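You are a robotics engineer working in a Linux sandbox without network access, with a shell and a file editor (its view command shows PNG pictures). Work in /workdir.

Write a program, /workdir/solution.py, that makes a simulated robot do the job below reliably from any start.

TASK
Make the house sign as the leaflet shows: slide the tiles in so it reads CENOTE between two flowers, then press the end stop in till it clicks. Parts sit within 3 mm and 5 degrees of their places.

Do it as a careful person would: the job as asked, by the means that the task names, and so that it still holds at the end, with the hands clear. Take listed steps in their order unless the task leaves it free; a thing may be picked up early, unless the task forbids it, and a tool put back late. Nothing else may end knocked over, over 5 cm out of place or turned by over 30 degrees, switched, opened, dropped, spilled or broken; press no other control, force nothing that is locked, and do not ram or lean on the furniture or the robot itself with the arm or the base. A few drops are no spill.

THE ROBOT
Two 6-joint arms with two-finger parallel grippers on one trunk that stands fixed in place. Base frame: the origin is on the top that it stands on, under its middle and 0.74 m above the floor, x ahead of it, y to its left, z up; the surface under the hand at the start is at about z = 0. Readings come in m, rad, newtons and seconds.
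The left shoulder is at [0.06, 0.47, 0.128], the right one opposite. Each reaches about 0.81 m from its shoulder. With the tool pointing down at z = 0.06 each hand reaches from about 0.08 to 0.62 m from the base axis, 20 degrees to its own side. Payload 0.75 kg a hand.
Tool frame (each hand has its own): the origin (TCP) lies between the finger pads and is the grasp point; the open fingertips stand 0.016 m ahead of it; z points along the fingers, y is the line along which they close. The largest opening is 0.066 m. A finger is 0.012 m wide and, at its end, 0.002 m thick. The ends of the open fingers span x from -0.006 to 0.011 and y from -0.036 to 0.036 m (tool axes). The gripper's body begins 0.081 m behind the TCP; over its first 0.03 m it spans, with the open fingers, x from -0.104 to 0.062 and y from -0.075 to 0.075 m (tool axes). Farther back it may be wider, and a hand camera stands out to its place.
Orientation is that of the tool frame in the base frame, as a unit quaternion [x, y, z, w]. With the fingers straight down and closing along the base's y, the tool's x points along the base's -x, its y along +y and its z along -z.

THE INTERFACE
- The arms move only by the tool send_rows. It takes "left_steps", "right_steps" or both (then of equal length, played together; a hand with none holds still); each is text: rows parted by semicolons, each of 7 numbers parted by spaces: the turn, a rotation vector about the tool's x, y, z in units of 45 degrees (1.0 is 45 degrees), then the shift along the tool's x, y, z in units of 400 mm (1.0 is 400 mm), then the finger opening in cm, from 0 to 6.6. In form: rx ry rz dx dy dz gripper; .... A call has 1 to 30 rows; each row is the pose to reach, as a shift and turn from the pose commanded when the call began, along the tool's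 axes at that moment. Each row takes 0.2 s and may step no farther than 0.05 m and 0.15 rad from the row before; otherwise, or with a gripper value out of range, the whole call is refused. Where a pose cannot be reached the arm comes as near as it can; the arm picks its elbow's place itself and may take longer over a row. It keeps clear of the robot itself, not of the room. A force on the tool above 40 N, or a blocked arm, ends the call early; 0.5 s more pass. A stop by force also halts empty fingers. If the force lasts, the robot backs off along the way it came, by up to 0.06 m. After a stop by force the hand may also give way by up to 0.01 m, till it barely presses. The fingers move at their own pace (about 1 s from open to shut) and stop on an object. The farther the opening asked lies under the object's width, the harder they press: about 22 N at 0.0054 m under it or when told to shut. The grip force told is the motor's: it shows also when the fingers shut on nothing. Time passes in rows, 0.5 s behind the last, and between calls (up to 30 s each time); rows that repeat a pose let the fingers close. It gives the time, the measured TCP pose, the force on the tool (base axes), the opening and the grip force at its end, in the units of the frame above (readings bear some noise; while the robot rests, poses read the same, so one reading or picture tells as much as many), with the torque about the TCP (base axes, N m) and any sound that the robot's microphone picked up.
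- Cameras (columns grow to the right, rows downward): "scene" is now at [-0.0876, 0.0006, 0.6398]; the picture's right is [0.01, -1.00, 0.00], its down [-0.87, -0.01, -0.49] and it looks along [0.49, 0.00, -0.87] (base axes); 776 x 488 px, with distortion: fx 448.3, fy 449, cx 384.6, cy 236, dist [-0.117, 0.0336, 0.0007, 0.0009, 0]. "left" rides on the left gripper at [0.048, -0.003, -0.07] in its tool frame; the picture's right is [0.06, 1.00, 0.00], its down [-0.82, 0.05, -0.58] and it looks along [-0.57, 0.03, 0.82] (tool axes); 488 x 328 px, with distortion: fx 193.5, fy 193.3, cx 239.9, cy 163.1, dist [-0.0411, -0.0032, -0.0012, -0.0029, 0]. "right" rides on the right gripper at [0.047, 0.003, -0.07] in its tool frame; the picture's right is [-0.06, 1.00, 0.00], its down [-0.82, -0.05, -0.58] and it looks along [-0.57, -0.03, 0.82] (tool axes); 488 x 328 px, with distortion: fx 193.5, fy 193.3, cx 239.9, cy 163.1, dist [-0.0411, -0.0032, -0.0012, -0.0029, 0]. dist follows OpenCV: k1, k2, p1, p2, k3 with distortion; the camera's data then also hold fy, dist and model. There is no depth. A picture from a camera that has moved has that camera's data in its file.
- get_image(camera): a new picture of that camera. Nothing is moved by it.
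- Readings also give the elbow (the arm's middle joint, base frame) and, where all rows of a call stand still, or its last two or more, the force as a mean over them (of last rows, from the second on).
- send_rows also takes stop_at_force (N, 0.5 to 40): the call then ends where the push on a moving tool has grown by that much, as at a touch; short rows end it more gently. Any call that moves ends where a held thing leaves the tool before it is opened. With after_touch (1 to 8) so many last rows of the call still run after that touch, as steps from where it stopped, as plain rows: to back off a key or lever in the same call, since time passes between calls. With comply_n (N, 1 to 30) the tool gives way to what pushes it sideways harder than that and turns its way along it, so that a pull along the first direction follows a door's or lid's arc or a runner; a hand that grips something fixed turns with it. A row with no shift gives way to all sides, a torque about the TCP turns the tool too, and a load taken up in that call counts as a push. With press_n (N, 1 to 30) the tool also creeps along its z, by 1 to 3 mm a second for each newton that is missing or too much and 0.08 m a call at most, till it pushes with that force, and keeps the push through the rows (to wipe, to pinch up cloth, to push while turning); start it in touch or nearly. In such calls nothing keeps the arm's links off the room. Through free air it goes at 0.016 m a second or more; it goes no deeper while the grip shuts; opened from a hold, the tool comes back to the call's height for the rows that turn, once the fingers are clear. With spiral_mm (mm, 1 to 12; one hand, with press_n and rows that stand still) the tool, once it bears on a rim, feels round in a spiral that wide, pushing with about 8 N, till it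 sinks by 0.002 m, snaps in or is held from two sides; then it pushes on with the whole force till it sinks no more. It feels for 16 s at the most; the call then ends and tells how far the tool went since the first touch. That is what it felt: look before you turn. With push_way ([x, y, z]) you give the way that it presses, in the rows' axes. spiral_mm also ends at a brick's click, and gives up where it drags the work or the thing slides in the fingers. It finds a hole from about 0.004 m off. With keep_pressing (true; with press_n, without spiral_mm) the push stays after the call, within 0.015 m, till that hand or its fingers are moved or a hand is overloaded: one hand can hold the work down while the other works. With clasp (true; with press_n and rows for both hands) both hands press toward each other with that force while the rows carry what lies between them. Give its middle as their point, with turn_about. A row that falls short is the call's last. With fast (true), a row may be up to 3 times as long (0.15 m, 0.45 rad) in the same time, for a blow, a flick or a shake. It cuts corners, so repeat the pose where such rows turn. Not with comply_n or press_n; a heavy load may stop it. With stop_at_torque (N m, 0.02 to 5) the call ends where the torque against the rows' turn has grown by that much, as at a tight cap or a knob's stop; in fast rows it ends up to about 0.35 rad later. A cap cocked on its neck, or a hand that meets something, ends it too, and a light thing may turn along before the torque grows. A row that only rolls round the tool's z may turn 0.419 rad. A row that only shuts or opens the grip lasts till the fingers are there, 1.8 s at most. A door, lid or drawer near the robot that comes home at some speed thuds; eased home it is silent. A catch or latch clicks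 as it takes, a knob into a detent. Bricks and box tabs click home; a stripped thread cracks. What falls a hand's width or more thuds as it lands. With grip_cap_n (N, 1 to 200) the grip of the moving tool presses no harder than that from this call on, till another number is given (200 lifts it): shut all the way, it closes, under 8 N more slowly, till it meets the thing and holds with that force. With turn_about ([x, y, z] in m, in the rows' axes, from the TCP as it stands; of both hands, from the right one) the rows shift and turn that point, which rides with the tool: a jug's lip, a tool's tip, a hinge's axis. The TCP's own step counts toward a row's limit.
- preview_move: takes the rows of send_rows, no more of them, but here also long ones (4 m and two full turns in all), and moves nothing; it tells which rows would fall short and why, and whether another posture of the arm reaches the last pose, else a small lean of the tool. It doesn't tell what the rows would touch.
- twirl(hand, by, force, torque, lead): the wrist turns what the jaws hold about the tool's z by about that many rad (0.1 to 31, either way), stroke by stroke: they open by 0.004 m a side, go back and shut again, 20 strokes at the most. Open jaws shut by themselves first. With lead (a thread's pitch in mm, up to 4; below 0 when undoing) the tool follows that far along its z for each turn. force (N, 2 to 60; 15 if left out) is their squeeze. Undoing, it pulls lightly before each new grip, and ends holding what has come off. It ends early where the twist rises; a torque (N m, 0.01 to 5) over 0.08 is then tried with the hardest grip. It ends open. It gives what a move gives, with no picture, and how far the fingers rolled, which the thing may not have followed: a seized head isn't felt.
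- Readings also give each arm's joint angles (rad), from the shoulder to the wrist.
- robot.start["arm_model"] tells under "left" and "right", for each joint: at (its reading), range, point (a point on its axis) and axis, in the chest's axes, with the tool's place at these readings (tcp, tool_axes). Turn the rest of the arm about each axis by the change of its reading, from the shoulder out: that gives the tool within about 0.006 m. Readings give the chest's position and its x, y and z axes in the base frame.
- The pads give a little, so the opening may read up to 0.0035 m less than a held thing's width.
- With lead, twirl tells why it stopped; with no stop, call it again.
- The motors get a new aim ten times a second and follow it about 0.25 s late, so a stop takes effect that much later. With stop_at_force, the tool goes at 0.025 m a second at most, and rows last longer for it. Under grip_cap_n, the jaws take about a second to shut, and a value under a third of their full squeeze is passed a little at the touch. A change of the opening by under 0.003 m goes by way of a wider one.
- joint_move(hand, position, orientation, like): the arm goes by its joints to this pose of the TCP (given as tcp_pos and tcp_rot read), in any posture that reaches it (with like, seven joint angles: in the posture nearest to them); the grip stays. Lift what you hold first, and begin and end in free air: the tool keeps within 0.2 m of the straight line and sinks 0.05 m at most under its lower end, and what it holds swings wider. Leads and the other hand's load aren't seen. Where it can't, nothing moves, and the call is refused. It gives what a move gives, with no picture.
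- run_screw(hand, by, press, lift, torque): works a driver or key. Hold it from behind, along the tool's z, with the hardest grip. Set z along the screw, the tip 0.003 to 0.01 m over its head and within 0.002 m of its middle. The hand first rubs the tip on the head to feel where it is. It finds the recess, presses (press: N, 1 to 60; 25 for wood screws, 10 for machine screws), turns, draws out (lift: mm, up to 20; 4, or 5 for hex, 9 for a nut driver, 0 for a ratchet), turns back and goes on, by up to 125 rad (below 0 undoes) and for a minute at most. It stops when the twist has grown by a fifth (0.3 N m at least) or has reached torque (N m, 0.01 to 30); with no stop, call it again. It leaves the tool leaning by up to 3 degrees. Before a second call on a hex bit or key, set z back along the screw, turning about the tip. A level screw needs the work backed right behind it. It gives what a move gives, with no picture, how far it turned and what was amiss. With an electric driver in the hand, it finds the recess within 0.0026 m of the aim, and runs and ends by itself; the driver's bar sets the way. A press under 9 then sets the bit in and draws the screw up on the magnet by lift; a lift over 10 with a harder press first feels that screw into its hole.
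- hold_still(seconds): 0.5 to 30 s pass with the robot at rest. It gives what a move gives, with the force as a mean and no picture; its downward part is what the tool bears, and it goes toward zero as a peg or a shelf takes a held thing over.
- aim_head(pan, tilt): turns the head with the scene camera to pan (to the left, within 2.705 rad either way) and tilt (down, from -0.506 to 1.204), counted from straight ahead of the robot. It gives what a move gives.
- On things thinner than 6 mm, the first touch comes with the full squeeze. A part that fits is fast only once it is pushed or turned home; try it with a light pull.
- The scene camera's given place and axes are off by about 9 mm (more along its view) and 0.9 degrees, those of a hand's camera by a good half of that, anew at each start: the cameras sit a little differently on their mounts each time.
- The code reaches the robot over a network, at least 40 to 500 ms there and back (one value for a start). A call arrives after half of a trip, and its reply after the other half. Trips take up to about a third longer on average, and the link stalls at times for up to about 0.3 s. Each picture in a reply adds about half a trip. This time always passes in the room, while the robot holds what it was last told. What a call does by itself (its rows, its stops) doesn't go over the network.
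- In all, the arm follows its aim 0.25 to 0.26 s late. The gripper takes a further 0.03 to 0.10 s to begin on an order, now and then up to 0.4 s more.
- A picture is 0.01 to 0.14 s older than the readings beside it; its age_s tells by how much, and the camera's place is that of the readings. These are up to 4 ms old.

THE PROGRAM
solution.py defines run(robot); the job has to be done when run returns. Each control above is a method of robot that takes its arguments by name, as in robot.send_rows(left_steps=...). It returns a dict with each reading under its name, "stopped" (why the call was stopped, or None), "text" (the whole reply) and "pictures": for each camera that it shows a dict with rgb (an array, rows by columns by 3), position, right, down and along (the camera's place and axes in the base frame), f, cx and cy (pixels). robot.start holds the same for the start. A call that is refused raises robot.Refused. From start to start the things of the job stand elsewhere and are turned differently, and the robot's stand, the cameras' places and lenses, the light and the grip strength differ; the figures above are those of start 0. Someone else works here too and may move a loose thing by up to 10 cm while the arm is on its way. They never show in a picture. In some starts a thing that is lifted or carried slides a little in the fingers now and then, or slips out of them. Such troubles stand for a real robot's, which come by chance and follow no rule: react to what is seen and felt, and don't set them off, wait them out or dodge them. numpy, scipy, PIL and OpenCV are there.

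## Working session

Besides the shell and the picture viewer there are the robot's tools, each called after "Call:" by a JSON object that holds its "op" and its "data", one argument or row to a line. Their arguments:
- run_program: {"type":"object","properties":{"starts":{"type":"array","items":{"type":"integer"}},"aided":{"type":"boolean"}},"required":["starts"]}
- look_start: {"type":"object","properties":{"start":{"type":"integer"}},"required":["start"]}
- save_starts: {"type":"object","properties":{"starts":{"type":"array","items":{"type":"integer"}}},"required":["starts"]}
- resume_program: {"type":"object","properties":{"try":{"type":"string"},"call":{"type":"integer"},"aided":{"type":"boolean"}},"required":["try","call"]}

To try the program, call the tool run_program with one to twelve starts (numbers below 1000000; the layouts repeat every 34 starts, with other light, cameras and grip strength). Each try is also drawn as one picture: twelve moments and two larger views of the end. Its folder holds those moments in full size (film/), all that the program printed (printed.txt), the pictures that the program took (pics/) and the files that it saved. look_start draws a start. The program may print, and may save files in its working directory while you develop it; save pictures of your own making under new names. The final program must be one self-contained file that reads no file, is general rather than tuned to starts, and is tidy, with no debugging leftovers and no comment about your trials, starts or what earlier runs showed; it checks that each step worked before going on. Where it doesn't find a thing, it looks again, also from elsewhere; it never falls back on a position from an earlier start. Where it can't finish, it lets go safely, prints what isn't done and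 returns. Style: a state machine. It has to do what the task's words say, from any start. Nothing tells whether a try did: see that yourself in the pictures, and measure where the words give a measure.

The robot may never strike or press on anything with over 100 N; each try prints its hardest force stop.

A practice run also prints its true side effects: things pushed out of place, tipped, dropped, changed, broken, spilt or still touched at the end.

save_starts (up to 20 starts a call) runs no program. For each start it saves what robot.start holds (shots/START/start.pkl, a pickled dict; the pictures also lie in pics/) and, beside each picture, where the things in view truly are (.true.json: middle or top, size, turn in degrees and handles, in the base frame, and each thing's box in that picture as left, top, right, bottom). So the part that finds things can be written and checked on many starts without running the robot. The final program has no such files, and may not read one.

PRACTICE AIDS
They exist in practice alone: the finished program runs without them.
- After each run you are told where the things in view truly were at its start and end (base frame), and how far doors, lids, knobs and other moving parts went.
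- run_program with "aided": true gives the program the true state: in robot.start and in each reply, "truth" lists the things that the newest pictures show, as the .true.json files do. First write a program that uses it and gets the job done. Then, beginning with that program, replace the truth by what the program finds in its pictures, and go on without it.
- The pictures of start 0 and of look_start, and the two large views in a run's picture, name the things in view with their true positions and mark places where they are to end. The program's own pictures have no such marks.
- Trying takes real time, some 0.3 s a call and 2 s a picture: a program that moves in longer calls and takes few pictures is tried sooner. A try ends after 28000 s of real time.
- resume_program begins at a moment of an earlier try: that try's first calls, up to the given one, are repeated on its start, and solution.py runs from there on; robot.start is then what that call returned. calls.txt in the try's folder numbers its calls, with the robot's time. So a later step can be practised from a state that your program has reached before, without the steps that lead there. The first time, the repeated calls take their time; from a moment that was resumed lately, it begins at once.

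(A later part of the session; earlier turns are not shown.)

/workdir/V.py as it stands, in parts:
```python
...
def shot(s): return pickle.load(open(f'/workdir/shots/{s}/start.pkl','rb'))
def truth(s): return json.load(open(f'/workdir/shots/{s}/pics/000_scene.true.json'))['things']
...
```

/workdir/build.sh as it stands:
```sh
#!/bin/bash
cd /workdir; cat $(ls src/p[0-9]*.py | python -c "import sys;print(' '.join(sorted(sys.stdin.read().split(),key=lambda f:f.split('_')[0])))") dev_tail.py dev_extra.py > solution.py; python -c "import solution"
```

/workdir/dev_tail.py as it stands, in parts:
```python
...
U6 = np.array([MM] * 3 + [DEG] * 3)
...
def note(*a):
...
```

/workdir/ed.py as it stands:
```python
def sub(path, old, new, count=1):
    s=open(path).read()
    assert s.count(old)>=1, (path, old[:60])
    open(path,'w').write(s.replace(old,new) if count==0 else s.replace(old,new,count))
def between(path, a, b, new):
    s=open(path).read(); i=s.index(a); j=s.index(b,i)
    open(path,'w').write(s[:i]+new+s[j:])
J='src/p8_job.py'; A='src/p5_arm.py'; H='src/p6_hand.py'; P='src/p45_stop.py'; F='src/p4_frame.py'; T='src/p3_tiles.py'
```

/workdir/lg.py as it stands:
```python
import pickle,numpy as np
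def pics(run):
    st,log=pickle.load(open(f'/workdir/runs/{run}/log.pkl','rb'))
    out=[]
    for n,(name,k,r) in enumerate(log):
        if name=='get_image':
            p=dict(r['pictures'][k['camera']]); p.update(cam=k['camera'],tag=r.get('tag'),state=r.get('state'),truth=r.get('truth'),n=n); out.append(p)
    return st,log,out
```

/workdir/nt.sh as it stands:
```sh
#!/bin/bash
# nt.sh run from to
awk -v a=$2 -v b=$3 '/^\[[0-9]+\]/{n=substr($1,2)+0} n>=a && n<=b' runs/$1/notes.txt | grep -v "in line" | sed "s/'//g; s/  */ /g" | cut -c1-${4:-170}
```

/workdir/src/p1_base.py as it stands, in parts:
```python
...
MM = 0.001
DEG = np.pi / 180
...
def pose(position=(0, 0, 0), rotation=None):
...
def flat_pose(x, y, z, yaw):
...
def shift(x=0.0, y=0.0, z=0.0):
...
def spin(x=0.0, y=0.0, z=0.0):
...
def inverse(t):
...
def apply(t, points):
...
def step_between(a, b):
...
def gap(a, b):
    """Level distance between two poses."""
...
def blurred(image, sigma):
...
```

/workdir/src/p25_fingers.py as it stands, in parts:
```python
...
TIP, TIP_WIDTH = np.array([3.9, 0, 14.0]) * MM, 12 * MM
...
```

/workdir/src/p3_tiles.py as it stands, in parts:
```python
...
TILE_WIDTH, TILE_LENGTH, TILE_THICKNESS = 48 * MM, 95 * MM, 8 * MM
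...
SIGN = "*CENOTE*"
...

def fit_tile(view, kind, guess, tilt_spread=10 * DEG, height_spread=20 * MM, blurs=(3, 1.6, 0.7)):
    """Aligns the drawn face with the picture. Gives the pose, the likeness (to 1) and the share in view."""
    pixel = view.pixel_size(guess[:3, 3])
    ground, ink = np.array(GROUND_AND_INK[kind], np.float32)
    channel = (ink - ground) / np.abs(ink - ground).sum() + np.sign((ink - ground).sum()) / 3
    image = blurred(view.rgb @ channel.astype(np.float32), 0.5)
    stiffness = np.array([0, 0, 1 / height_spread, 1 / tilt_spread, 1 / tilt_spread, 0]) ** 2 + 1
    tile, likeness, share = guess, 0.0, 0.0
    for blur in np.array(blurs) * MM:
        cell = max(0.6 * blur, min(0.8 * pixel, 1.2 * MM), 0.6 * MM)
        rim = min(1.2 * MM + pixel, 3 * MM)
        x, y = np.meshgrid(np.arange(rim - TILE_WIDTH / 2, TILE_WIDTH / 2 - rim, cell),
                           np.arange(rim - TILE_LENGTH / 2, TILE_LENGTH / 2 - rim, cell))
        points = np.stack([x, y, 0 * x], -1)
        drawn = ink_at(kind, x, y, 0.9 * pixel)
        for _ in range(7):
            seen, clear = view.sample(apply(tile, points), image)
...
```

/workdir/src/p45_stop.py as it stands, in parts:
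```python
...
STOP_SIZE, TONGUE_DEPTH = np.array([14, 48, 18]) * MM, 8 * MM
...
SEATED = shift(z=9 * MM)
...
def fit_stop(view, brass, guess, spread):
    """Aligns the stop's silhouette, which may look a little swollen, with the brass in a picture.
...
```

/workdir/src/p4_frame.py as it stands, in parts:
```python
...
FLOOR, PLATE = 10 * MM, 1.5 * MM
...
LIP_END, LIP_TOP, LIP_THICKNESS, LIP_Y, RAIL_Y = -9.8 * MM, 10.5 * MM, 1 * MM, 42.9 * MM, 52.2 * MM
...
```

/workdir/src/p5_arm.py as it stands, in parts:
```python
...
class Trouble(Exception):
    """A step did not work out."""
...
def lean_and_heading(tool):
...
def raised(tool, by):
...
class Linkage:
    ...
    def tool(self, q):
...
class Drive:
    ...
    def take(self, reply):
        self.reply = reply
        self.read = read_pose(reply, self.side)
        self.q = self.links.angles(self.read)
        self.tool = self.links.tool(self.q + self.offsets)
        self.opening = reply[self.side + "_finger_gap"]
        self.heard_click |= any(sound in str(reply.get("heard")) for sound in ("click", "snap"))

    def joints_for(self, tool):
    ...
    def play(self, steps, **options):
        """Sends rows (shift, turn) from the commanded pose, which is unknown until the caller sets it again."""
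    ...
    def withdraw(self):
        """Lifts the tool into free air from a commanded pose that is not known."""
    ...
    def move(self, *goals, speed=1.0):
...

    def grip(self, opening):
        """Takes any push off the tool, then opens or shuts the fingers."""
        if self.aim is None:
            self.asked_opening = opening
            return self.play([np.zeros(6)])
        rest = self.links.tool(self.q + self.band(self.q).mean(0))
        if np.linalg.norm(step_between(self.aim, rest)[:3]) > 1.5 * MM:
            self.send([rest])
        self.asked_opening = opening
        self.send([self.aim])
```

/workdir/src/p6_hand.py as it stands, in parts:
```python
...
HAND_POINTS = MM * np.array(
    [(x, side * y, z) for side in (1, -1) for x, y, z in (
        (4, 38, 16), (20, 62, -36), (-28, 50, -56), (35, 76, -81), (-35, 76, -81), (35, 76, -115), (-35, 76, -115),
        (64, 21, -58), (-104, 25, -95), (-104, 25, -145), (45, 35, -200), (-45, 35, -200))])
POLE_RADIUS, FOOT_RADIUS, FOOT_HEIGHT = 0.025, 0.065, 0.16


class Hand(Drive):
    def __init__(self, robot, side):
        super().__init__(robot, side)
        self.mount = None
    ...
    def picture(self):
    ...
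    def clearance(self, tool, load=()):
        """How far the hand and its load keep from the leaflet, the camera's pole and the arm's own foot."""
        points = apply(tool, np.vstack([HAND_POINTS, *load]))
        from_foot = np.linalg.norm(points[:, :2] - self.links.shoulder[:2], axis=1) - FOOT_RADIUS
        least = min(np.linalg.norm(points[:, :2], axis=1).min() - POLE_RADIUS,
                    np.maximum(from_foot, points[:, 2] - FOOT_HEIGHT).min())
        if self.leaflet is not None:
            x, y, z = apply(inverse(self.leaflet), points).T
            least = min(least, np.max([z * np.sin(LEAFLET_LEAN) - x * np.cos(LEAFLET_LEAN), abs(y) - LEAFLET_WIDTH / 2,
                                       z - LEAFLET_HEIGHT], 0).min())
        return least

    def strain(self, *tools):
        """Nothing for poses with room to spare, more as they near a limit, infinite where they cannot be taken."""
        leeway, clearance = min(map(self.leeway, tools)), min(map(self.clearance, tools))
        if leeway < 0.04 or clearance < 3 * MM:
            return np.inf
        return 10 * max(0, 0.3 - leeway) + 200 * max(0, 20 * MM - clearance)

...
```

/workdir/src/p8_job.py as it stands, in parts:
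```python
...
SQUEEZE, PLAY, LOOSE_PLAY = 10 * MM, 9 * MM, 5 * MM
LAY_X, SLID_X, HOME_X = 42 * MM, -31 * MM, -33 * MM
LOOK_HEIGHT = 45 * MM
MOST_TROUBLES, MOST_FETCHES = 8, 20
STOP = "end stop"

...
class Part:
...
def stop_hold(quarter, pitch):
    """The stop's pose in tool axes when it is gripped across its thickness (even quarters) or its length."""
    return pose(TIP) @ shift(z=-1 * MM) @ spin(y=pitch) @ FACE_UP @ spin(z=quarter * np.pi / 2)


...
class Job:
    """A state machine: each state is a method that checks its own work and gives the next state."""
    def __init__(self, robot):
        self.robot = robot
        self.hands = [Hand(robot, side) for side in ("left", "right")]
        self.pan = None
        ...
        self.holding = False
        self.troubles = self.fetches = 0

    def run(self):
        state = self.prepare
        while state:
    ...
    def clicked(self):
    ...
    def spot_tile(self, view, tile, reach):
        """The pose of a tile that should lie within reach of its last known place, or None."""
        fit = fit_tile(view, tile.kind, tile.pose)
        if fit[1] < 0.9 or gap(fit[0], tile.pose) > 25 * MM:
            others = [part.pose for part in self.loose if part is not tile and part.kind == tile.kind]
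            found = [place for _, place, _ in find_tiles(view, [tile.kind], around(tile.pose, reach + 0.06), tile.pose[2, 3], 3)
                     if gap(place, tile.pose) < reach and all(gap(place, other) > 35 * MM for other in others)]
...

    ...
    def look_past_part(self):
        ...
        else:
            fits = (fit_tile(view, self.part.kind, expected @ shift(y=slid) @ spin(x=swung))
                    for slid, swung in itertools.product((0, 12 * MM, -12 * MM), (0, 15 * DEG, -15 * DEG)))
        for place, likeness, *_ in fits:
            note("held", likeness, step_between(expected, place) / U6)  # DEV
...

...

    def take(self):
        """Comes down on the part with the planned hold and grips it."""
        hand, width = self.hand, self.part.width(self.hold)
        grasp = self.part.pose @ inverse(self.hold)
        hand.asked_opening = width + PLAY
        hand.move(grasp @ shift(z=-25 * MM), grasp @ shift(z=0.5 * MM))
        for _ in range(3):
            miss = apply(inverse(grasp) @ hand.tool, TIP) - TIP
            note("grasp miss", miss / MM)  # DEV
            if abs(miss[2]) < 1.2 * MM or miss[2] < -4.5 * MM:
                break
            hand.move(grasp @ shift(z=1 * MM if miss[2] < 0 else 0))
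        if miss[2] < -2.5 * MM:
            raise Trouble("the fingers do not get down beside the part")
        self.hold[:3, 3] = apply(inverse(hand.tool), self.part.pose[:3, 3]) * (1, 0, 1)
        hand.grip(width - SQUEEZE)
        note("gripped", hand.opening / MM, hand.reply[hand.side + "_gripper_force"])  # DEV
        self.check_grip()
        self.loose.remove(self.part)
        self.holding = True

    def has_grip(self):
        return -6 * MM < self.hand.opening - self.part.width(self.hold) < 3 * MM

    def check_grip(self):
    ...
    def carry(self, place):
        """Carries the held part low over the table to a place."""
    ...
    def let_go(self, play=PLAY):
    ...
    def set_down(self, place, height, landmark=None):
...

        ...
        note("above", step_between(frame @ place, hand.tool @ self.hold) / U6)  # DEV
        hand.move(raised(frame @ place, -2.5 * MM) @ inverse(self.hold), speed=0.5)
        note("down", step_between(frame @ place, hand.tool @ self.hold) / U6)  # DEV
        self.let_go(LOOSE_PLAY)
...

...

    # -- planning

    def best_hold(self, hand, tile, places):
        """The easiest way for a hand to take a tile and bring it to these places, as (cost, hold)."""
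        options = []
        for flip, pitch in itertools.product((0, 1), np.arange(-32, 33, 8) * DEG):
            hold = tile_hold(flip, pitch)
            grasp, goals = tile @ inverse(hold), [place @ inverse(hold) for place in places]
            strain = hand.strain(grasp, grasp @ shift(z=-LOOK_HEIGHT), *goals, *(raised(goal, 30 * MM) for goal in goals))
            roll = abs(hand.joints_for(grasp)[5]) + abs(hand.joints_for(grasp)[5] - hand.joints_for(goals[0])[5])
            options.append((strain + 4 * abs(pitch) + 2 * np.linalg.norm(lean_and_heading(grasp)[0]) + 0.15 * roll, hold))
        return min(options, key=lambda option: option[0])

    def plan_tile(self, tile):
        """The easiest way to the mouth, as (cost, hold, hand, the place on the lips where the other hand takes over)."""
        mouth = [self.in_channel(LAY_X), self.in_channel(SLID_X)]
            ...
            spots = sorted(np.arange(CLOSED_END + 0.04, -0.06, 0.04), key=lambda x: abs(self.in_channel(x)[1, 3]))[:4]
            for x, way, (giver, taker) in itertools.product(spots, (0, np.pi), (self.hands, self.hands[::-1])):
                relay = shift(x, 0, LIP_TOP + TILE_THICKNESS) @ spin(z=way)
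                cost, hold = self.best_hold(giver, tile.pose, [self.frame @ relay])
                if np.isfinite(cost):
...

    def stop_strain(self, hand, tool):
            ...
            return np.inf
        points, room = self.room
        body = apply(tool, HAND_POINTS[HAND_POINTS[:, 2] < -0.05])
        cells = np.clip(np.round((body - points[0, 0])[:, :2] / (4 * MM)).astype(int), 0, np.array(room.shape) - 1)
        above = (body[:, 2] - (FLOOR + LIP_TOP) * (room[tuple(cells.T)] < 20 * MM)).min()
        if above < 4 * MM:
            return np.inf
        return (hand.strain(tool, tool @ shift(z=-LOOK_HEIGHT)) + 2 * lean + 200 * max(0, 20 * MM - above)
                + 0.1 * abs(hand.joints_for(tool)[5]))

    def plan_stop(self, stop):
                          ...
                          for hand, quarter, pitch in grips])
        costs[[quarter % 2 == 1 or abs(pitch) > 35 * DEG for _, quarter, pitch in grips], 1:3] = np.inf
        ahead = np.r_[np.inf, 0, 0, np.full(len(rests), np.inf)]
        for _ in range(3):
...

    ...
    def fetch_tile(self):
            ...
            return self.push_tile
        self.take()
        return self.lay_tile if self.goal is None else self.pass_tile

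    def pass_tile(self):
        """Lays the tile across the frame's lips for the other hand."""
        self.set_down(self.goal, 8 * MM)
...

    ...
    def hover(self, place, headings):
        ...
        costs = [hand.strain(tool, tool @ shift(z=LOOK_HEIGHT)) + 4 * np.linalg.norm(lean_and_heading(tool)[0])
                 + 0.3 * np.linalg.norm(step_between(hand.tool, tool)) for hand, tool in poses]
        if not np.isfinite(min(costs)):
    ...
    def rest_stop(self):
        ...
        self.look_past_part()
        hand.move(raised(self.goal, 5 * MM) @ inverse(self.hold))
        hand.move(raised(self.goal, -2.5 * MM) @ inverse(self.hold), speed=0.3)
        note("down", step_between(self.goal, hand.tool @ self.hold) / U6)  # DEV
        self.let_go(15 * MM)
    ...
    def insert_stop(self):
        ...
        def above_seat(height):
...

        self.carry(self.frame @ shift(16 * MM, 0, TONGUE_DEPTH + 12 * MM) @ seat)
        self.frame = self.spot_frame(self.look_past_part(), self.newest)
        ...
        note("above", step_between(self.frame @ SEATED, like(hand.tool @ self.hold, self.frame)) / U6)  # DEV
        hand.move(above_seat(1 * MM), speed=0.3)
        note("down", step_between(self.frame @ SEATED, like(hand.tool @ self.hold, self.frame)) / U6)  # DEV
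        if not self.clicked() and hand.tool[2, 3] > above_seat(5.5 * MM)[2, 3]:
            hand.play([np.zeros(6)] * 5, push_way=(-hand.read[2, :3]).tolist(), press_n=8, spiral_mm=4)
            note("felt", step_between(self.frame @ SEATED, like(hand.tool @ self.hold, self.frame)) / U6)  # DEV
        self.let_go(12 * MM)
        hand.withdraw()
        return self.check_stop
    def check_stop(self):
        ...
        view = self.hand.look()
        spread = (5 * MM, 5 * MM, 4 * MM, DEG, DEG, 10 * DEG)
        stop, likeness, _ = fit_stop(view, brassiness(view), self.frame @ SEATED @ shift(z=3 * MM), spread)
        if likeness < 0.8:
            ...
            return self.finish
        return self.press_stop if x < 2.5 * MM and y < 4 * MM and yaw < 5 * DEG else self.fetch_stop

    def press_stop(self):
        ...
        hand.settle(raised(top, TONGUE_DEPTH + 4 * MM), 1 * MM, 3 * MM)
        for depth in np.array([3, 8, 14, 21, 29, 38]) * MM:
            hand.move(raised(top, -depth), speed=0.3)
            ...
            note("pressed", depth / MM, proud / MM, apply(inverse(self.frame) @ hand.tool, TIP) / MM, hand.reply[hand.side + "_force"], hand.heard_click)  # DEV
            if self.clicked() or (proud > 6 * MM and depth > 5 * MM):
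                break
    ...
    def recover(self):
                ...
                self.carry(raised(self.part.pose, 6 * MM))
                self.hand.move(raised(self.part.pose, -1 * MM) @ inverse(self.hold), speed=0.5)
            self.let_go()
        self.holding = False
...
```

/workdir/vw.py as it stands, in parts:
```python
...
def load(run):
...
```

```bash
cd /workdir && cp -r src src_bak_014 && cat > e5.py <<'E'
from ed import *
# --- arm
sub(A,'''        self.opening = reply[self.side + "_finger_gap"]
''','''        self.opening = reply[self.side + "_finger_gap"]
        self.upthrust = reply[self.side + "_force"][2]
''')
sub(A,'''    def grip(self, opening):''','''    def lower(self, goal, heights):
        """Comes down on a pose by stages, till the tool bears on something."""
        for height in heights:
            self.move(raised(goal, height), speed=0.5)
            if self.upthrust > 6 or self.tool[2, 3] > goal[2, 3] + height + 3 * MM:
                return

    def grip(self, opening):''')
# --- hand
sub(H,'''POLE_RADIUS, FOOT_RADIUS, FOOT_HEIGHT = 0.025, 0.065, 0.16
''','''POLE_RADIUS, FOOT_RADIUS, FOOT_HEIGHT = 0.025, 0.065, 0.16
# The robot keeps these balls on the hand (middle, radius) off a box in the arm's foot, given for the left arm.
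GUARD_BALLS = MM * np.array([(x, side * y, z, radius) for side in (1, -1) for x, y, z, radius in (
    (-2, 41, 7, 104), (27, 64, -35, 93), (-5, 0, -117, 91), (83, 0, -82, 65), (-13, 28, -74, 140))])
GUARD_BOX, GUARD_SIZE = flat_pose(-28 * MM, 29 * MM, 0, 0.2), np.array([40, 48, 40]) * MM
''')
sub(H,'''    def strain(self, *tools):
        """Nothing for poses with room to spare, more as they near a limit, infinite where they cannot be taken."""
        leeway, clearance = min(map(self.leeway, tools)), min(map(self.clearance, tools))
''','''    def guard_margin(self, tool):
        """How far a pose lies from those that the robot refuses as too near its own foot."""
        if gap(tool, pose(self.links.shoulder)) > 0.3:
            return np.inf
        balls = apply(self.links.tool(self.joints_for(tool)), GUARD_BALLS[:, :3]) - self.links.shoulder * (1, 1, 0)
        balls = apply(inverse(GUARD_BOX), balls * (1, np.sign(self.links.shoulder[1]), 1))
        return (np.linalg.norm(np.maximum(np.abs(balls) - GUARD_SIZE, 0), axis=1) - GUARD_BALLS[:, 3]).min()

    def strain(self, *tools):
        """Nothing for poses with room to spare, more as they near a limit, infinite where they cannot be taken."""
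        leeway, clearance = min(map(self.leeway, tools)), min(map(self.clearance, tools))
''')
sub(H,'''                    np.maximum(from_foot, points[:, 2] - FOOT_HEIGHT).min())
''','''                    np.maximum(from_foot, points[:, 2] - FOOT_HEIGHT).min(), self.guard_margin(tool))
''')
E
python e5.py && cat t33.py | head -20 && cat > t37.py <<'E'
from V import *
class R: Refused=KeyError
r=R(); r.start=shot(29); J=Job(r); h=J.hands[1]
sh,out=pickle.load(open('runs/015_start29/probe.pkl','rb'))
m=np.array([h.guard_margin(o[0]) for o in out]); import collections
print(collections.Counter(o[-1][:110] if 'itself' in o[-1] or True else '' for o in out).most_common(4))
y=np.array(['itself' in o[-1] or 'own' in o[-1] for o in out]); print(y.sum(), np.sort(m[y])[-10:]/MM, np.sort(m[~y])[:10]/MM)
E
python t37.py
```

```text
from V import *
from scipy.optimize import minimize
sh,out=pickle.load(open('runs/015_start29/probe.pkl','rb'))
D=[o for o in out if 'every row' in o[5] or ('body' in o[5] and 'no clear' in o[5])]
y=np.array(['body' in o[5] for o in D]); T=np.array([o[0] for o in D]); op=np.array([o[1] for o in D]); Q=np.array([o[4] for o in D])
def pts(P): return np.einsum('nij,kj->nki',T[:,:3,:3],P)+T[:,None,:3,3]
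# greedy search: hand point pairs vs base spheres on the axis
grid=np.array(list(itertools.product(np.arange(-120,81,20),np.arange(0,81,20),np.arange(-220,21,20))))*MM
A=pts(grid)-sh*(1,1,0); B=pts(grid*(1,-1,1))-sh*(1,1,0)
feats=[];names=[]
for h0,h1 in [(h,h) for h in np.arange(0,.30,.02)]+[(0,h) for h in np.arange(.04,.3,.02)]:
    d=lambda P: np.sqrt((P[...,:2]**2).sum(-1)+(P[...,2]-np.clip(P[...,2],h0,h1))**2)
    feats.append(np.minimum(d(A),d(B))); names+=[(g/MM,h0,h1) for g in grid]
F=np.concatenate(feats,1); print(F.shape,y.sum(),(~y).sum())
thr=np.sort(F[~y],0)[1]; left=y.copy()
for k in range(7):
    cov=(F[left]<thr).sum(0); j=cov.argmax(); print(names[j],'thr %.0f'%(thr[j]/MM),cov[j]); left&=~(F[:,j]<thr[j])
print(left.sum())
for o in (0,1.4,4.8,6.6): print(o,y[op==o].mean())
[('every row is in reach', 187), ("right hand would fall short: row 1 (row 1: the arm would meet the robot's body; short by 0.059 m and 0.995 rad", 2), ("right hand would fall short: row 1 (row 1: the arm would meet the robot's body; short by 0.039 m and 0.489 rad", 2), ("right hand would fall short: row 1 (row 1: the arm would meet the robot's body; short by 0.029 m and 0.332 rad", 2)]
0 [] [-85.92 -85.43 -82.48 -77.92 -73.41 -73.08 -72.39 -71.54 -69.38 -68.34]
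```

```bash
cd /workdir && cat > t37.py <<'E'
from V import *
class R: Refused=KeyError
r=R(); r.start=shot(29); J=Job(r); h=J.hands[1]
sh,out=pickle.load(open('runs/015_start29/probe.pkl','rb'))
D=[o for o in out if 'every row' in o[5] or ('body' in o[5] and 'no clear' in o[5])]
y=np.array(['body' in o[5] for o in D]); m=np.array([h.guard_margin(o[0]) for o in D])
print(y.sum(), np.sort(m[y])[-14:]/MM, np.sort(m[~y])[:14]/MM)
E
python t37.py; cat > t7.py <<'E'
from V import *
import sys
class R: Refused=KeyError
fit_stop.__globals__['note']=lambda *a:None
for s in (map(int,sys.argv[1:]) if len(sys.argv)>1 else range(34)):
    r=R(); r.start=shot(s); J=Job(r); T=truth(s); t0=time.time()
    fr=[t for t in T if 'frame' in t['name']][0]; lf=[t for t in T if 'leaf' in t['name']][0]
    J.frame=flat_pose(*fr['centre'][:2],FLOOR,fr['yaw']*DEG)@shift(.1705,-.01)
    for h in J.hands: h.leaflet=flat_pose(*lf['centre'][:2],0,(lf['yaw']+90)*DEG)@shift(-.0965)
    out=[]
    for k,t in zip(SIGN,[t for t in T if 'tile' in t['name']]):
        c,hold,h,rel=J.plan_tile(Part(k,flat_pose(*(np.array(t['centre'])+[0,0,.004]),t['yaw']*DEG)))
        out.append('%s%s%s%3.0f %4.1f'%(k,h.side[0],' ' if rel is None else 'R',np.arcsin(-hold[0,2])/DEG,c))
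    print(s,'|'.join(out),'%.1fs'%(time.time()-t0))
E
python t7.py
```

```text
633 [-0.81 -0.61 -0.57 -0.18  0.02  0.16  0.27  0.58  0.73  1.1   1.48  2.73  5.32  6.05] [-2.44 -2.37 -1.86 -1.8  -1.63 -1.53 -1.52 -1.14 -0.9  -0.75  0.57  0.84  0.88  1.28]
0 *r  -0  0.2|Cl  -0  0.2|Er  -0  0.4|Nl  -0  0.2|Or  -0  0.2|Tl  -0  0.5|El  -0  0.2|*r  -0  0.5 0.3s
1 *r  -0  0.1|ClR -0  3.4|Er  -0  0.5|NlR -0  3.4|Or  -0  0.2|TlR -0  3.6|Er -24  3.0|*r  -0  0.1 1.3s
2 *rR -0  3.7|Cl  -0  0.9|ErR -0  3.4|Nl  -0  0.6|OrR -0  3.7|Tl  -0  0.2|El -24  3.3|*rR -0  3.7 1.6s
3 *rR -0  3.7|Cl  -0  0.8|ErR -0  3.4|Nl  -0  0.5|Ol -16  2.5|Tl  -0  0.4|El  -0  0.7|*rR -0  3.7 1.3s
4 *r  -0  0.2|Cr -16  2.5|Er  -0  0.3|NlR -0  3.4|Or  -0  0.2|TlR -0  3.7|Er  -0  0.2|*r  -0  0.2 1.2s
5 *r  -0  0.2|ClR -0  3.6|Er  -0  0.4|NlR -0  3.7|Or  -0  0.2|TlR -0  4.1|Er  -8  1.3|*r  -0  0.2 1.4s
6 *r  -0  0.4|ClR -0  3.4|Er  -0  0.4|NlR -0  3.4|Or  -0  0.4|TlR -0  3.8|Er  -0  0.8|*r  -0  0.5 1.8s
7 *r  -0  0.1|ClR -0  3.4|Er  -0  0.5|NlR -0  3.4|Or  -0  0.1|TlR -0  3.6|Er -16  2.0|*r  -0  0.1 1.5s
8 *rR -0  4.1|Cl  -0  0.6|ErR -0  3.4|Nl  -0  0.4|Ol  -0  1.5|Tl  -0  0.1|El  -0  0.6|*rR -0  3.6 1.3s
9 *r  -0  0.1|Cr  -0  0.2|Er  -0  0.4|NlR -0  3.4|Or  -0  0.1|TlR -0  4.1|Er  -0  0.1|*r  -0  0.1 1.1s
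10 *rR -0  3.6|Cl  -0  0.7|ErR -0  3.4|Nl  -0  0.6|OrR -0  3.6|Tl  -0  0.1|El -16  3.2|*rR -0  3.8 1.7s
11 *r  -0  0.1|Cr  16  3.0|Er  -0  0.7|NlR -0  3.4|Or  -0  0.1|TlR -0  3.8|Er  -0  0.1|*r  -0  0.1 1.2s
12 *r  -0  0.4|Cr  16  1.9|Er  -0  0.5|NlR -0  3.5|Or  -0  0.4|TlR -0  4.1|Er  -0  0.4|*r  -0  0.4 1.3s
13 *r  -0  0.1|ClR -0  3.7|Er  -0  0.5|NlR -0  3.4|Or  -0  0.1|TlR -0  3.7|Er  16  1.8|*r  -0  0.1 1.5s
14 *r  -0  0.9|Cl  -0  1.0|Er  -0  0.2|Nl  -0  1.0|Or  -0  0.9|Tl  -0  0.5|Er   8  2.4|*r  -0  0.5 0.3s
15 *r  -0  0.5|Cr  -0  0.6|Er  -0  0.2|Nl  -0  0.6|Or  -0  0.5|Tl  -0  0.2|Er  -0  0.5|*r  -0  0.4 0.3s
16 *r  16  2.3|ClR -0  5.6|Er  16  2.4|NlR -0  5.5|Or  16  2.3|TlR -0  5.8|Er  -0  2.5|*r  -0  2.5 1.9s
17 *r  -0  0.2|ClR -0  3.4|Er  -0  0.4|NlR -0  3.4|Or  -0  0.2|TlR -0  3.8|Er   8  1.1|*r  -0  0.2 1.4s
18 *rR -0  3.7|Cl  -0  0.5|ErR -0  3.4|Nl  -0  0.3|OrR -0  3.7|Tl  -0  0.2|El -16  2.5|*rR -0  3.7 1.7s
19 *rR -0  3.7|Cl  -0  0.5|ErR -0  3.4|Nl  -0  0.4|OrR -0  3.7|Tl  -0  0.2|El  16  2.3|*rR -0  3.7 1.6s
20 *r  -0  0.1|ClR -0  3.6|Er  -0  1.3|NlR -0  3.4|Or  -0  0.4|TlR -0  3.6|Er  -8  1.6|*r  -0  0.4 1.4s
21 *r  -0  0.1|ClR -0  3.4|Er  -0  0.5|NlR -0  3.4|Or  16  1.9|TlR -0  4.2|ElR -0  3.4|*r  -0  0.1 1.6s
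22 *r  -0  0.2|ClR -0  3.6|Er  -0  0.4|NlR -0  3.4|Or  -0  0.2|TlR -0  4.1|Er  -8  1.6|*r  -0  0.2 1.7s
23 *r  -0  0.2|Cr  -0  0.2|Er  -0  0.4|NlR -0  3.4|Or  -0  0.2|TlR -0  4.0|Er  -0  0.4|*r  -0  0.2 1.1s
24 *rR -0  3.7|Cl  -0  0.6|ErR -0  3.4|Nl  -0  0.5|OrR -0  3.8|Tl  -0  0.2|El  -0  0.6|*rR -0  3.7 2.0s
25 *rR -0  3.7|Cl  -0  0.5|Er  16  3.6|Nl -16  5.0|OrR -0  3.7|Tl  -0  0.2|El -24  3.6|*rR  8  4.5 1.5s
26 *r  -0  0.9|ClR -0  3.5|Er  -0  1.0|NlR -0  3.5|Or  -0  0.9|TlR -0  3.6|Er  -8  1.2|*r  -0  0.7 1.2s
27 *rR -0  3.7|Cl  -0  0.9|ErR -0  3.4|Nl  -0  0.5|OrR -0  3.7|Tl  -0  0.2|El -16  3.3|*rR -0  3.7 1.9s
28 *rR -0  3.8|Cl  -0  0.7|ErR -0  3.5|Nl  -0  1.4|Ol -16  2.7|Tl  -0  0.1|El  -0  0.7|*rR -0  3.7 1.8s
29 *l -32  inf|Cl -32  inf|El -32  inf|Nl -32  inf|Ol -32  inf|Tl -32  inf|El -32  inf|*l -32  inf 4.1s
30 *r  -0  0.2|ClR -0  3.6|Er  -0  0.4|NlR -0  3.4|Or  -0  0.2|TlR -0  4.2|Er -16  2.4|*r  -0  0.2 1.8s
31 *rR -0  3.7|Cl  -0  0.7|ErR -0  3.4|Nl  -0  0.9|Ol -16  3.1|Tl  -0  0.4|El  -0  0.7|*rR -0  3.6 1.3s
32 *rR -0  4.1|Cl  -0  0.6|ErR -0  3.4|Nl  -0  0.5|Ol  -0  0.8|Tl  -0  0.1|El  -0  0.6|*rR -0  3.7 1.4s
33 *rR -0  3.7|Cl  -0  0.6|ErR -0  3.5|Nl  -0  0.7|Ol -24  3.7|Tl  -0  0.1|El  -0  0.7|*rR -0  3.6 1.6s
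```

```bash
cd /workdir && ./nt.sh 014_start19 247 250 200; echo; ./nt.sh 014_start13 286 330 170 | grep -v "^[A-Z*] \|end stop" | head -70
```

```text
[247] gripped 47.10 21.70
[247] == lay_tile 6 left 510.10
[250] held 0.45 [ -2.99 -14.31 5.08 -8.12 7.17 21.48]
[250] held 0.30 [-1.99 -0.58 3.08 10.99 4.96 5.79]
[250] held 0.33 [ 3.57 -8.65 5.33 -19.7 -6.48 -10.36]
[250] held 0.00 [ -2.89 -6.45 12.11 -10.19 1.57 8.73]
[250] held 0.25 [-5.2 -3.29 5.69 14.76 7.09 12.97]
[250] held 0.00 [ -1.88 -14.66 12.28 -19.32 1.25 11.12]
[250] held 0.45 [ 6.01 -27.7 11.38 -16.28 0.01 -6.2 ]
[250] held 0.00 [ 5.45 -22.55 -3.1 16.15 4.73 5.87]
[250] held 0.00 [ 4.19 -44.47 20.2 -23.02 3.52 13.47]
[250] TROUBLE the part is not between the fingers
[250] == recover 6 left 518.80

[286] grasp miss [-0.53 1.82 -7.81]
[286] TROUBLE the fingers do not get down beside the part
[286] == recover 8 right 623.60
[288] == survey 8 right 626.10
[290] survey 8 [ 222.96 -220.52 10.3 0. 0. -76.62] 
[290] == choose 8 right 630.50
[290] == inspect_stop 8 right 630.50
[292] stop [ 224.14 -221.09 18.98 0.52 0.73 -75.67] [-0.01 -0. 1. ] [-0.48 0.94 -0.01]
[292] == check_stop 8 right 644.80
[295] landmark 0.77 [-0.77 -0.85 1.73 0. 0. 0.16]
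[295] frame {rim: (132, 0.98), end: (28, 1.0), slot: (0, 0.0), lip: (78, 0.96)} [-0.34 -0.31 -0.61 -0.15 0.05 -0.19]
[295] check 0.97483367 [ 0.95 5.05 -7.57 -0.19 -0.03 1.29] False
[295] == fetch_stop 8 right 650.80
[295] plan stop 0.15 right 0 0.00 1 [ 221.58 -219.72 20.43 0. 0. -76.65]
[297] again 0.9885755 [-0.14 -0.27 -0.07 -0.24 0.43 0.16]
[298] grasp miss [-0.97 0.82 -7.55]
[298] TROUBLE the fingers do not get down beside the part
[298] == recover 8 right 658.20
[300] == survey 8 right 660.90
[302] survey 8 [ 223.11 -220.44 10.2 0. 0. -76.59] 
[302] == choose 8 right 665.30
[302] == inspect_stop 8 right 665.30
[304] stop [ 224.39 -220.7 18.97 -0.05 0.57 -75.92] [-0.01 -0.01 1. ] [-0.47 1.46 -0.02]
[304] == check_stop 8 right 680.60
[307] landmark 0.77 [-0.75 -0.82 1.84 0. 0. 0.1 ]
[307] frame {rim: (129, 0.98), end: (28, 1.0), slot: (0, 0.0), lip: (77, 0.99)} [-0.33 -0.37 -0.49 -0.18 0.05 -0.22]
[307] check 0.97779995 [ 0.84 5.39 -8.54 -0.15 -0.05 1.82] False
[307] == fetch_stop 8 right 686.80
[307] plan stop 0.15 right 0 0.00 1 [ 221.7 -219.67 20.55 0. 0. -76.71]
[309] again 0.981068 [-0.14 0.23 -0.06 -0.42 -0.23 -0.19]
[310] grasp miss [-1.11 0.86 -8.37]
[310] TROUBLE the fingers do not get down beside the part
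[310] == recover 8 right 694.00
[312] == survey 8 right 696.30
[314] survey 8 [ 223.15 -220.18 10.25 0. 0. -76.59] 
[314] == choose 8 right 701.00
[314] == inspect_stop 8 right 701.00
[316] stop [ 224.33 -220.55 18.97 0.66 0.91 -75.65] [-0.02 -0. 1. ] [-0.47 1.05 -0.02]
[316] == check_stop 8 right 718.00
[319] landmark 0.77 [-0.69 -0.96 1.84 0. 0. 0.16]
[319] frame {rim: (132, 0.98), end: (28, 1.0), slot: (0, 0.0), lip: (78, 0.95)} [-0.33 -0.36 -0.58 -0.15 0.06 -0.24]
[319] check 0.97588617 [ 1. 5.31 -8.07 -0.17 -0.16 1.59] False
[319] == fetch_stop 8 right 724.10
[319] plan stop 0.15 right 0 0.00 1 [ 221.63 -219.49 20.5 0. 0. -76.67]
[321] again 0.99083066 [ 0.47 -0.15 -0.01 -0.33 0.14 -1.53]
[322] grasp miss [-0.55 0.81 -7.65]
[322] TROUBLE the fingers do not get down beside the part
[322] == recover 8 right 731.70
[324] == survey 8 right 734.40
[326] survey 8 [ 223.17 -220.16 10.11 0. 0. -76.6 ] 
[326] == choose 8 right 738.70
[326] == inspect_stop 8 right 738.70
[328] stop [ 224.62 -220.58 18.97 -0.06 1.19 -75.82] [-0.01 -0.01 1. ] [-0.28 0.91 -0.02]
[328] == check_stop 8 right 753.30
```

```bash
cd /workdir && cat > e6.py <<'E'
from ed import *
# --- tiles: glare
sub(T,'''def fit_tile(view, kind, guess, tilt_spread=10 * DEG, height_spread=20 * MM, blurs=(3, 1.6, 0.7)):
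    """Aligns the drawn face with the picture. Gives the pose, the likeness (to 1) and the share in view."""
''','''def fit_tile(view, kind, guess, tilt_spread=10 * DEG, height_spread=20 * MM, glare=False):
    """Aligns the drawn face with the picture; against glare, by hue alone.

    Gives the pose, the likeness (to 1) and the share in view.
    """
''')
sub(T,'''    image = blurred(view.rgb @ channel.astype(np.float32), 0.5)
''','''    image = blurred(view.rgb @ (channel - glare * channel.mean()).astype(np.float32), 0.5)
''')
sub(T,"for blur in np.array(blurs) * MM:","for blur in (3 * MM, 1.6 * MM, 0.7 * MM):")
sub(J,'''            fits = (fit_tile(view, self.part.kind, expected @ shift(y=slid) @ spin(x=swung))
                    for slid, swung in itertools.product((0, 12 * MM, -12 * MM), (0, 15 * DEG, -15 * DEG)))
''','''            fits = (fit_tile(view, self.part.kind, expected @ shift(y=slid) @ spin(x=swung), glare=glare)
                    for slid, swung, glare in itertools.product((0, 12 * MM, -12 * MM), (0, 15 * DEG, -15 * DEG), (False, True)))
''')
sub(J,'''        fit = fit_tile(view, tile.kind, tile.pose)
        if fit[1] < 0.9 or''','''        fit = fit_tile(view, tile.kind, tile.pose)
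        if fit[1] < 0.9:
            fit = max(fit, fit_tile(view, tile.kind, tile.pose, glare=True), key=lambda fit: fit[1])
        if fit[1] < 0.9 or''')
# --- holds
sub(J,"return pose(TIP) @ shift(z=-1 * MM) @ spin(y=pitch)","return pose(TIP) @ shift(z=TIP_WIDTH / 8 * abs(np.sin(2 * pitch))) @ spin(y=pitch)")
sub(J,'''        self.troubles = self.fetches = 0

''','''        self.troubles = self.fetches = 0
        self.chance = np.random.default_rng(0)

''')
# --- take
between(J,"    def take(self):","    def has_grip",'''    def take(self):
        """Comes down on the part with the planned hold and grips it, unless something is in the fingers' way."""
        hand, width = self.hand, self.part.width(self.hold)
        grasp = self.part.pose @ inverse(self.hold)
        hand.asked_opening = width + PLAY
        hand.move(grasp @ shift(z=-25 * MM), grasp @ shift(z=0.5 * MM))
        for _ in range(3):
            miss = apply(inverse(grasp) @ hand.tool, TIP) - TIP
            note("grasp miss", miss / MM, hand.upthrust)  # DEV
            if abs(miss[2]) < 1.2 * MM or miss[2] < -4.5 * MM:
                break
            hand.move(grasp @ shift(z=1 * MM if miss[2] < 0 else 0))
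        if miss[2] < -2.5 * MM:
            hand.move(hand.tool @ shift(z=-25 * MM))
            return False
        self.hold[:3, 3] = apply(inverse(hand.tool), self.part.pose[:3, 3]) * (1, 0, 1)
        hand.grip(width - SQUEEZE)
        note("gripped", hand.opening / MM, hand.reply[hand.side + "_gripper_force"])  # DEV
        self.check_grip()
        self.loose.remove(self.part)
        self.holding = True
        return True

''')
sub(J,'''        self.take()
        return self.lay_tile if self.goal is None else self.pass_tile
''','''        if not self.take():
            return self.free_tile
        return self.lay_tile if self.goal is None else self.pass_tile

    def free_tile(self):
        """Draws a tile that lies close by something toward its more open side, with the shut fingertips on its face."""
        hand, tile = self.hand, self.part
        beside = np.array(list(itertools.product((40, 55), (-25, 0, 25), (0,)))) * MM
        way = max((1, -1), key=lambda way: self.room_at(apply(tile.pose, way * beside)).mean() + 0.01 * self.whim())
        face = tile.pose @ shift(z=TILE_THICKNESS) @ inverse(self.hold)
        step = way * tile.pose[:3, 0] @ hand.tool[:3, :3]
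        hand.grip(0)
        hand.lower(face, (3 * MM, 0, -3 * MM))
        hand.play([np.r_[step * way * MM, 0, 0, 0] for way in (0, 0, 0, 0, 4, 8, 12, 16, 20, 24, 28, 28)], press_n=5)
        note("dragged", step_between(face, hand.tool) / U6, hand.upthrust)  # DEV
        tile.pose = shift(*(hand.tool - face)[:2, 3]) @ tile.pose
        hand.withdraw()
        return self.fetch_tile
'''.replace("step * way * MM, 0, 0, 0] for way in","step * length * MM, 0, 0, 0] for length in"))
sub(J,'''        self.take()
        self.hand.move(raised(self.hand.tool, 20 * MM), speed=0.5)
''','''        if not self.take():
            raise Trouble("the fingers do not get down beside the end stop")
        self.hand.move(raised(self.hand.tool, 20 * MM), speed=0.5)
''')
# --- lowering
sub(J,'''        hand.move(raised(frame @ place, -2.5 * MM) @ inverse(self.hold), speed=0.5)
''','''        hand.lower(frame @ place @ inverse(self.hold), TOUCHDOWN)
''')
sub(J,'''        note("down", step_between(frame @ place, hand.tool @ self.hold) / U6)  # DEV''','''        note("down", step_between(frame @ place, hand.tool @ self.hold) / U6, hand.upthrust)  # DEV''')
sub(J,'''        hand.move(raised(self.goal, 5 * MM) @ inverse(self.hold))
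        hand.move(raised(self.goal, -2.5 * MM) @ inverse(self.hold), speed=0.3)
''','''        hand.lower(self.goal @ inverse(self.hold), (5 * MM, *TOUCHDOWN))
''')
sub(J,'''                self.hand.move(raised(self.part.pose, -1 * MM) @ inverse(self.hold), speed=0.5)
''','''                self.hand.lower(self.part.pose @ inverse(self.hold), TOUCHDOWN)
''')
sub(J,"LOOK_HEIGHT = 45 * MM\n","LOOK_HEIGHT = 45 * MM\nTOUCHDOWN = 2 * MM, 0, -2 * MM\n")
# --- planning
sub(J,'''    # -- planning

''','''    # -- planning

    def whim(self):
        """A random cost that grows with each failure, so that what went wrong is not tried the same way again."""
        return 0.3 * (self.troubles + max(0, self.fetches - 4)) * self.chance.random()

    def room_at(self, places):
        points, room = self.room
        cells = np.round((places - points[0, 0])[:, :2] / (points[1, 0, 0] - points[0, 0, 0]))
        return room[tuple(np.clip(cells.astype(int), 0, np.array(room.shape) - 1).T)]

''')
sub(J,'''            options.append((strain + 4 * abs(pitch) + 2 * np.linalg.norm(lean_and_heading(grasp)[0]) + 0.15 * roll, hold))
''','''            slant = 4 * abs(pitch) + 15 * max(0, pitch - 12 * DEG) + 2 * np.linalg.norm(lean_and_heading(grasp)[0])
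            options.append((strain + slant + 0.15 * roll + self.whim(), hold))
''')
sub(J,"for x, way, (giver, taker) in itertools.product(spots, (0, np.pi), (self.hands, self.hands[::-1])):\n","for x, way in itertools.product(spots, (0, np.pi)):\n")
between(J,"                cost, hold = self.best_hold(giver","        return min(options, key=lambda option: option[0])\n\n    def stop_strain",'''                ahead = 3 + min(self.best_hold(hand, self.frame @ relay, mouth)[0] for hand in self.hands)
                for hand in self.hands:
                    cost, hold = self.best_hold(hand, tile.pose, [self.frame @ relay])
                    options.append((cost + ahead, hold, hand, relay))
''')
sub(J,"the place on the lips where the other hand takes over)","the place on the lips where it is gripped anew)")
sub(J,'"""Lays the tile across the frame\'s lips for the other hand."""','"""Lays the tile across the frame\'s lips, to be gripped anew."""')
between(J,"        points, room = self.room\n        body =","        if above < 4 * MM",'''        body = apply(tool, HAND_POINTS[HAND_POINTS[:, 2] < -0.05])
        above = (body[:, 2] - (FLOOR + LIP_TOP) * (self.room_at(body) < 20 * MM)).min()
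''')
sub(J,"                + 0.1 * abs(hand.joints_for(tool)[5]))","                + 0.1 * abs(hand.joints_for(tool)[5]) + self.whim())")
sub(J,'''        costs[[quarter % 2 == 1 or abs(pitch) > 35 * DEG for _, quarter, pitch in grips], 1:3] = np.inf
''','''        over_slot = self.frame @ BEFORE_SLOT @ inverse(self.frame)
        costs[:, 1:3] += [[np.inf if quarter % 2 or abs(pitch) > 35 * DEG else
                           hand.strain(over_slot @ seat @ inverse(stop_hold(quarter, pitch))) for seat in places[1:3]]
                          for hand, quarter, pitch in grips]
''')
sub(J,"self.carry(self.frame @ shift(16 * MM, 0, TONGUE_DEPTH + 12 * MM) @ seat)","self.carry(self.frame @ BEFORE_SLOT @ seat)")
sub(J,"TOUCHDOWN = ","BEFORE_SLOT = shift(16 * MM, 0, TONGUE_DEPTH + 12 * MM)\nTOUCHDOWN = ")
sub(J,"+ 0.3 * np.linalg.norm(step_between(hand.tool, tool)) for hand, tool in poses]","+ 0.3 * np.linalg.norm(step_between(hand.tool, tool)) + self.whim() for hand, tool in poses]")
# --- the stop
sub(J,"        hand.move(above_seat(1 * MM), speed=0.3)\n","        hand.lower(above_seat(0), (4.5 * MM, 2 * MM))\n")
sub(J,"hand.tool[2, 3] > above_seat(5.5 * MM)[2, 3]:","hand.tool[2, 3] > above_seat(6 * MM)[2, 3]:")
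sub(J,"self.let_go(12 * MM)\n        hand.withdraw()","self.let_go(7 * MM)\n        hand.withdraw()")
sub(J,"spread = (5 * MM, 5 * MM, 4 * MM, DEG, DEG, 10 * DEG)","spread = (5 * MM, 5 * MM, 0.7 * MM, DEG, DEG, 10 * DEG)")
sub(J,"self.frame @ SEATED @ shift(z=3 * MM), spread)","self.frame @ SEATED @ shift(z=1.5 * MM), spread)")
sub(J,"if x < 2.5 * MM and y < 4 * MM and","if x < 3 * MM and y < 7 * MM and")
sub(J,"np.array([3, 8, 14, 21, 29, 38]) * MM","np.array([0, 3, 6, 10, 15, 21, 28, 36]) * MM")
sub(J,"if self.clicked() or (proud > 6 * MM and depth > 5 * MM):","if self.clicked() or hand.upthrust > (10 if proud > 6 * MM else 26):")
E
python e6.py && ./build.sh && python t7.py 0 16 25 19 33 2; grep -n "" runs/014_start20/calls.txt | sed -n '118,128p' | cut -c1-120
```

```text
0 *r  -0  0.2|Cl  -0  0.2|Er  -0  0.4|Nl  -0  0.2|Or  -0  0.2|Tl  -0  0.5|El  -0  0.2|*r  -0  0.5 0.3s
16 *r  -0  2.5|ClR -0  5.6|Er   8  2.8|NlR -0  5.5|Or  -0  2.5|TlR -0  5.8|Er  -0  2.5|*r  -0  2.5 2.0s
25 *rR -0  3.7|Cl  -0  0.5|ErR -0  3.4|Nl -16  5.0|OrR -0  3.7|Tl  -0  0.2|El -24  3.6|*rR  8  4.5 2.6s
19 *rR -0  3.7|Cl  -0  0.5|ErR -0  3.4|Nl  -0  0.4|OrR -0  3.7|Tl  -0  0.2|El -16  2.4|*rR -0  3.7 2.0s
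33 *rR -0  3.7|Cl  -0  0.6|ErR -0  3.5|Nl  -0  0.7|Ol -24  3.7|Tl  -0  0.1|El  -0  0.7|*rR -0  3.6 1.9s
2 *rR -0  3.7|Cl  -0  0.9|ErR -0  3.4|Nl  -0  0.6|OrR -0  3.7|Tl  -0  0.2|El -24  3.3|*rR -0  3.7 1.9s
118:118 236.7 s send_rows
119:119 239.4 s send_rows
120:120 239.6 s get_image
121:121 246.3 s send_rows
122:122 249.0 s send_rows
123:123 252.3 s send_rows
124:124 252.4 s get_image
125:125 254.8 s send_rows
126:126 258.7 s send_rows
127:127 258.8 s get_image
128:128 270.7 s send_rows
```

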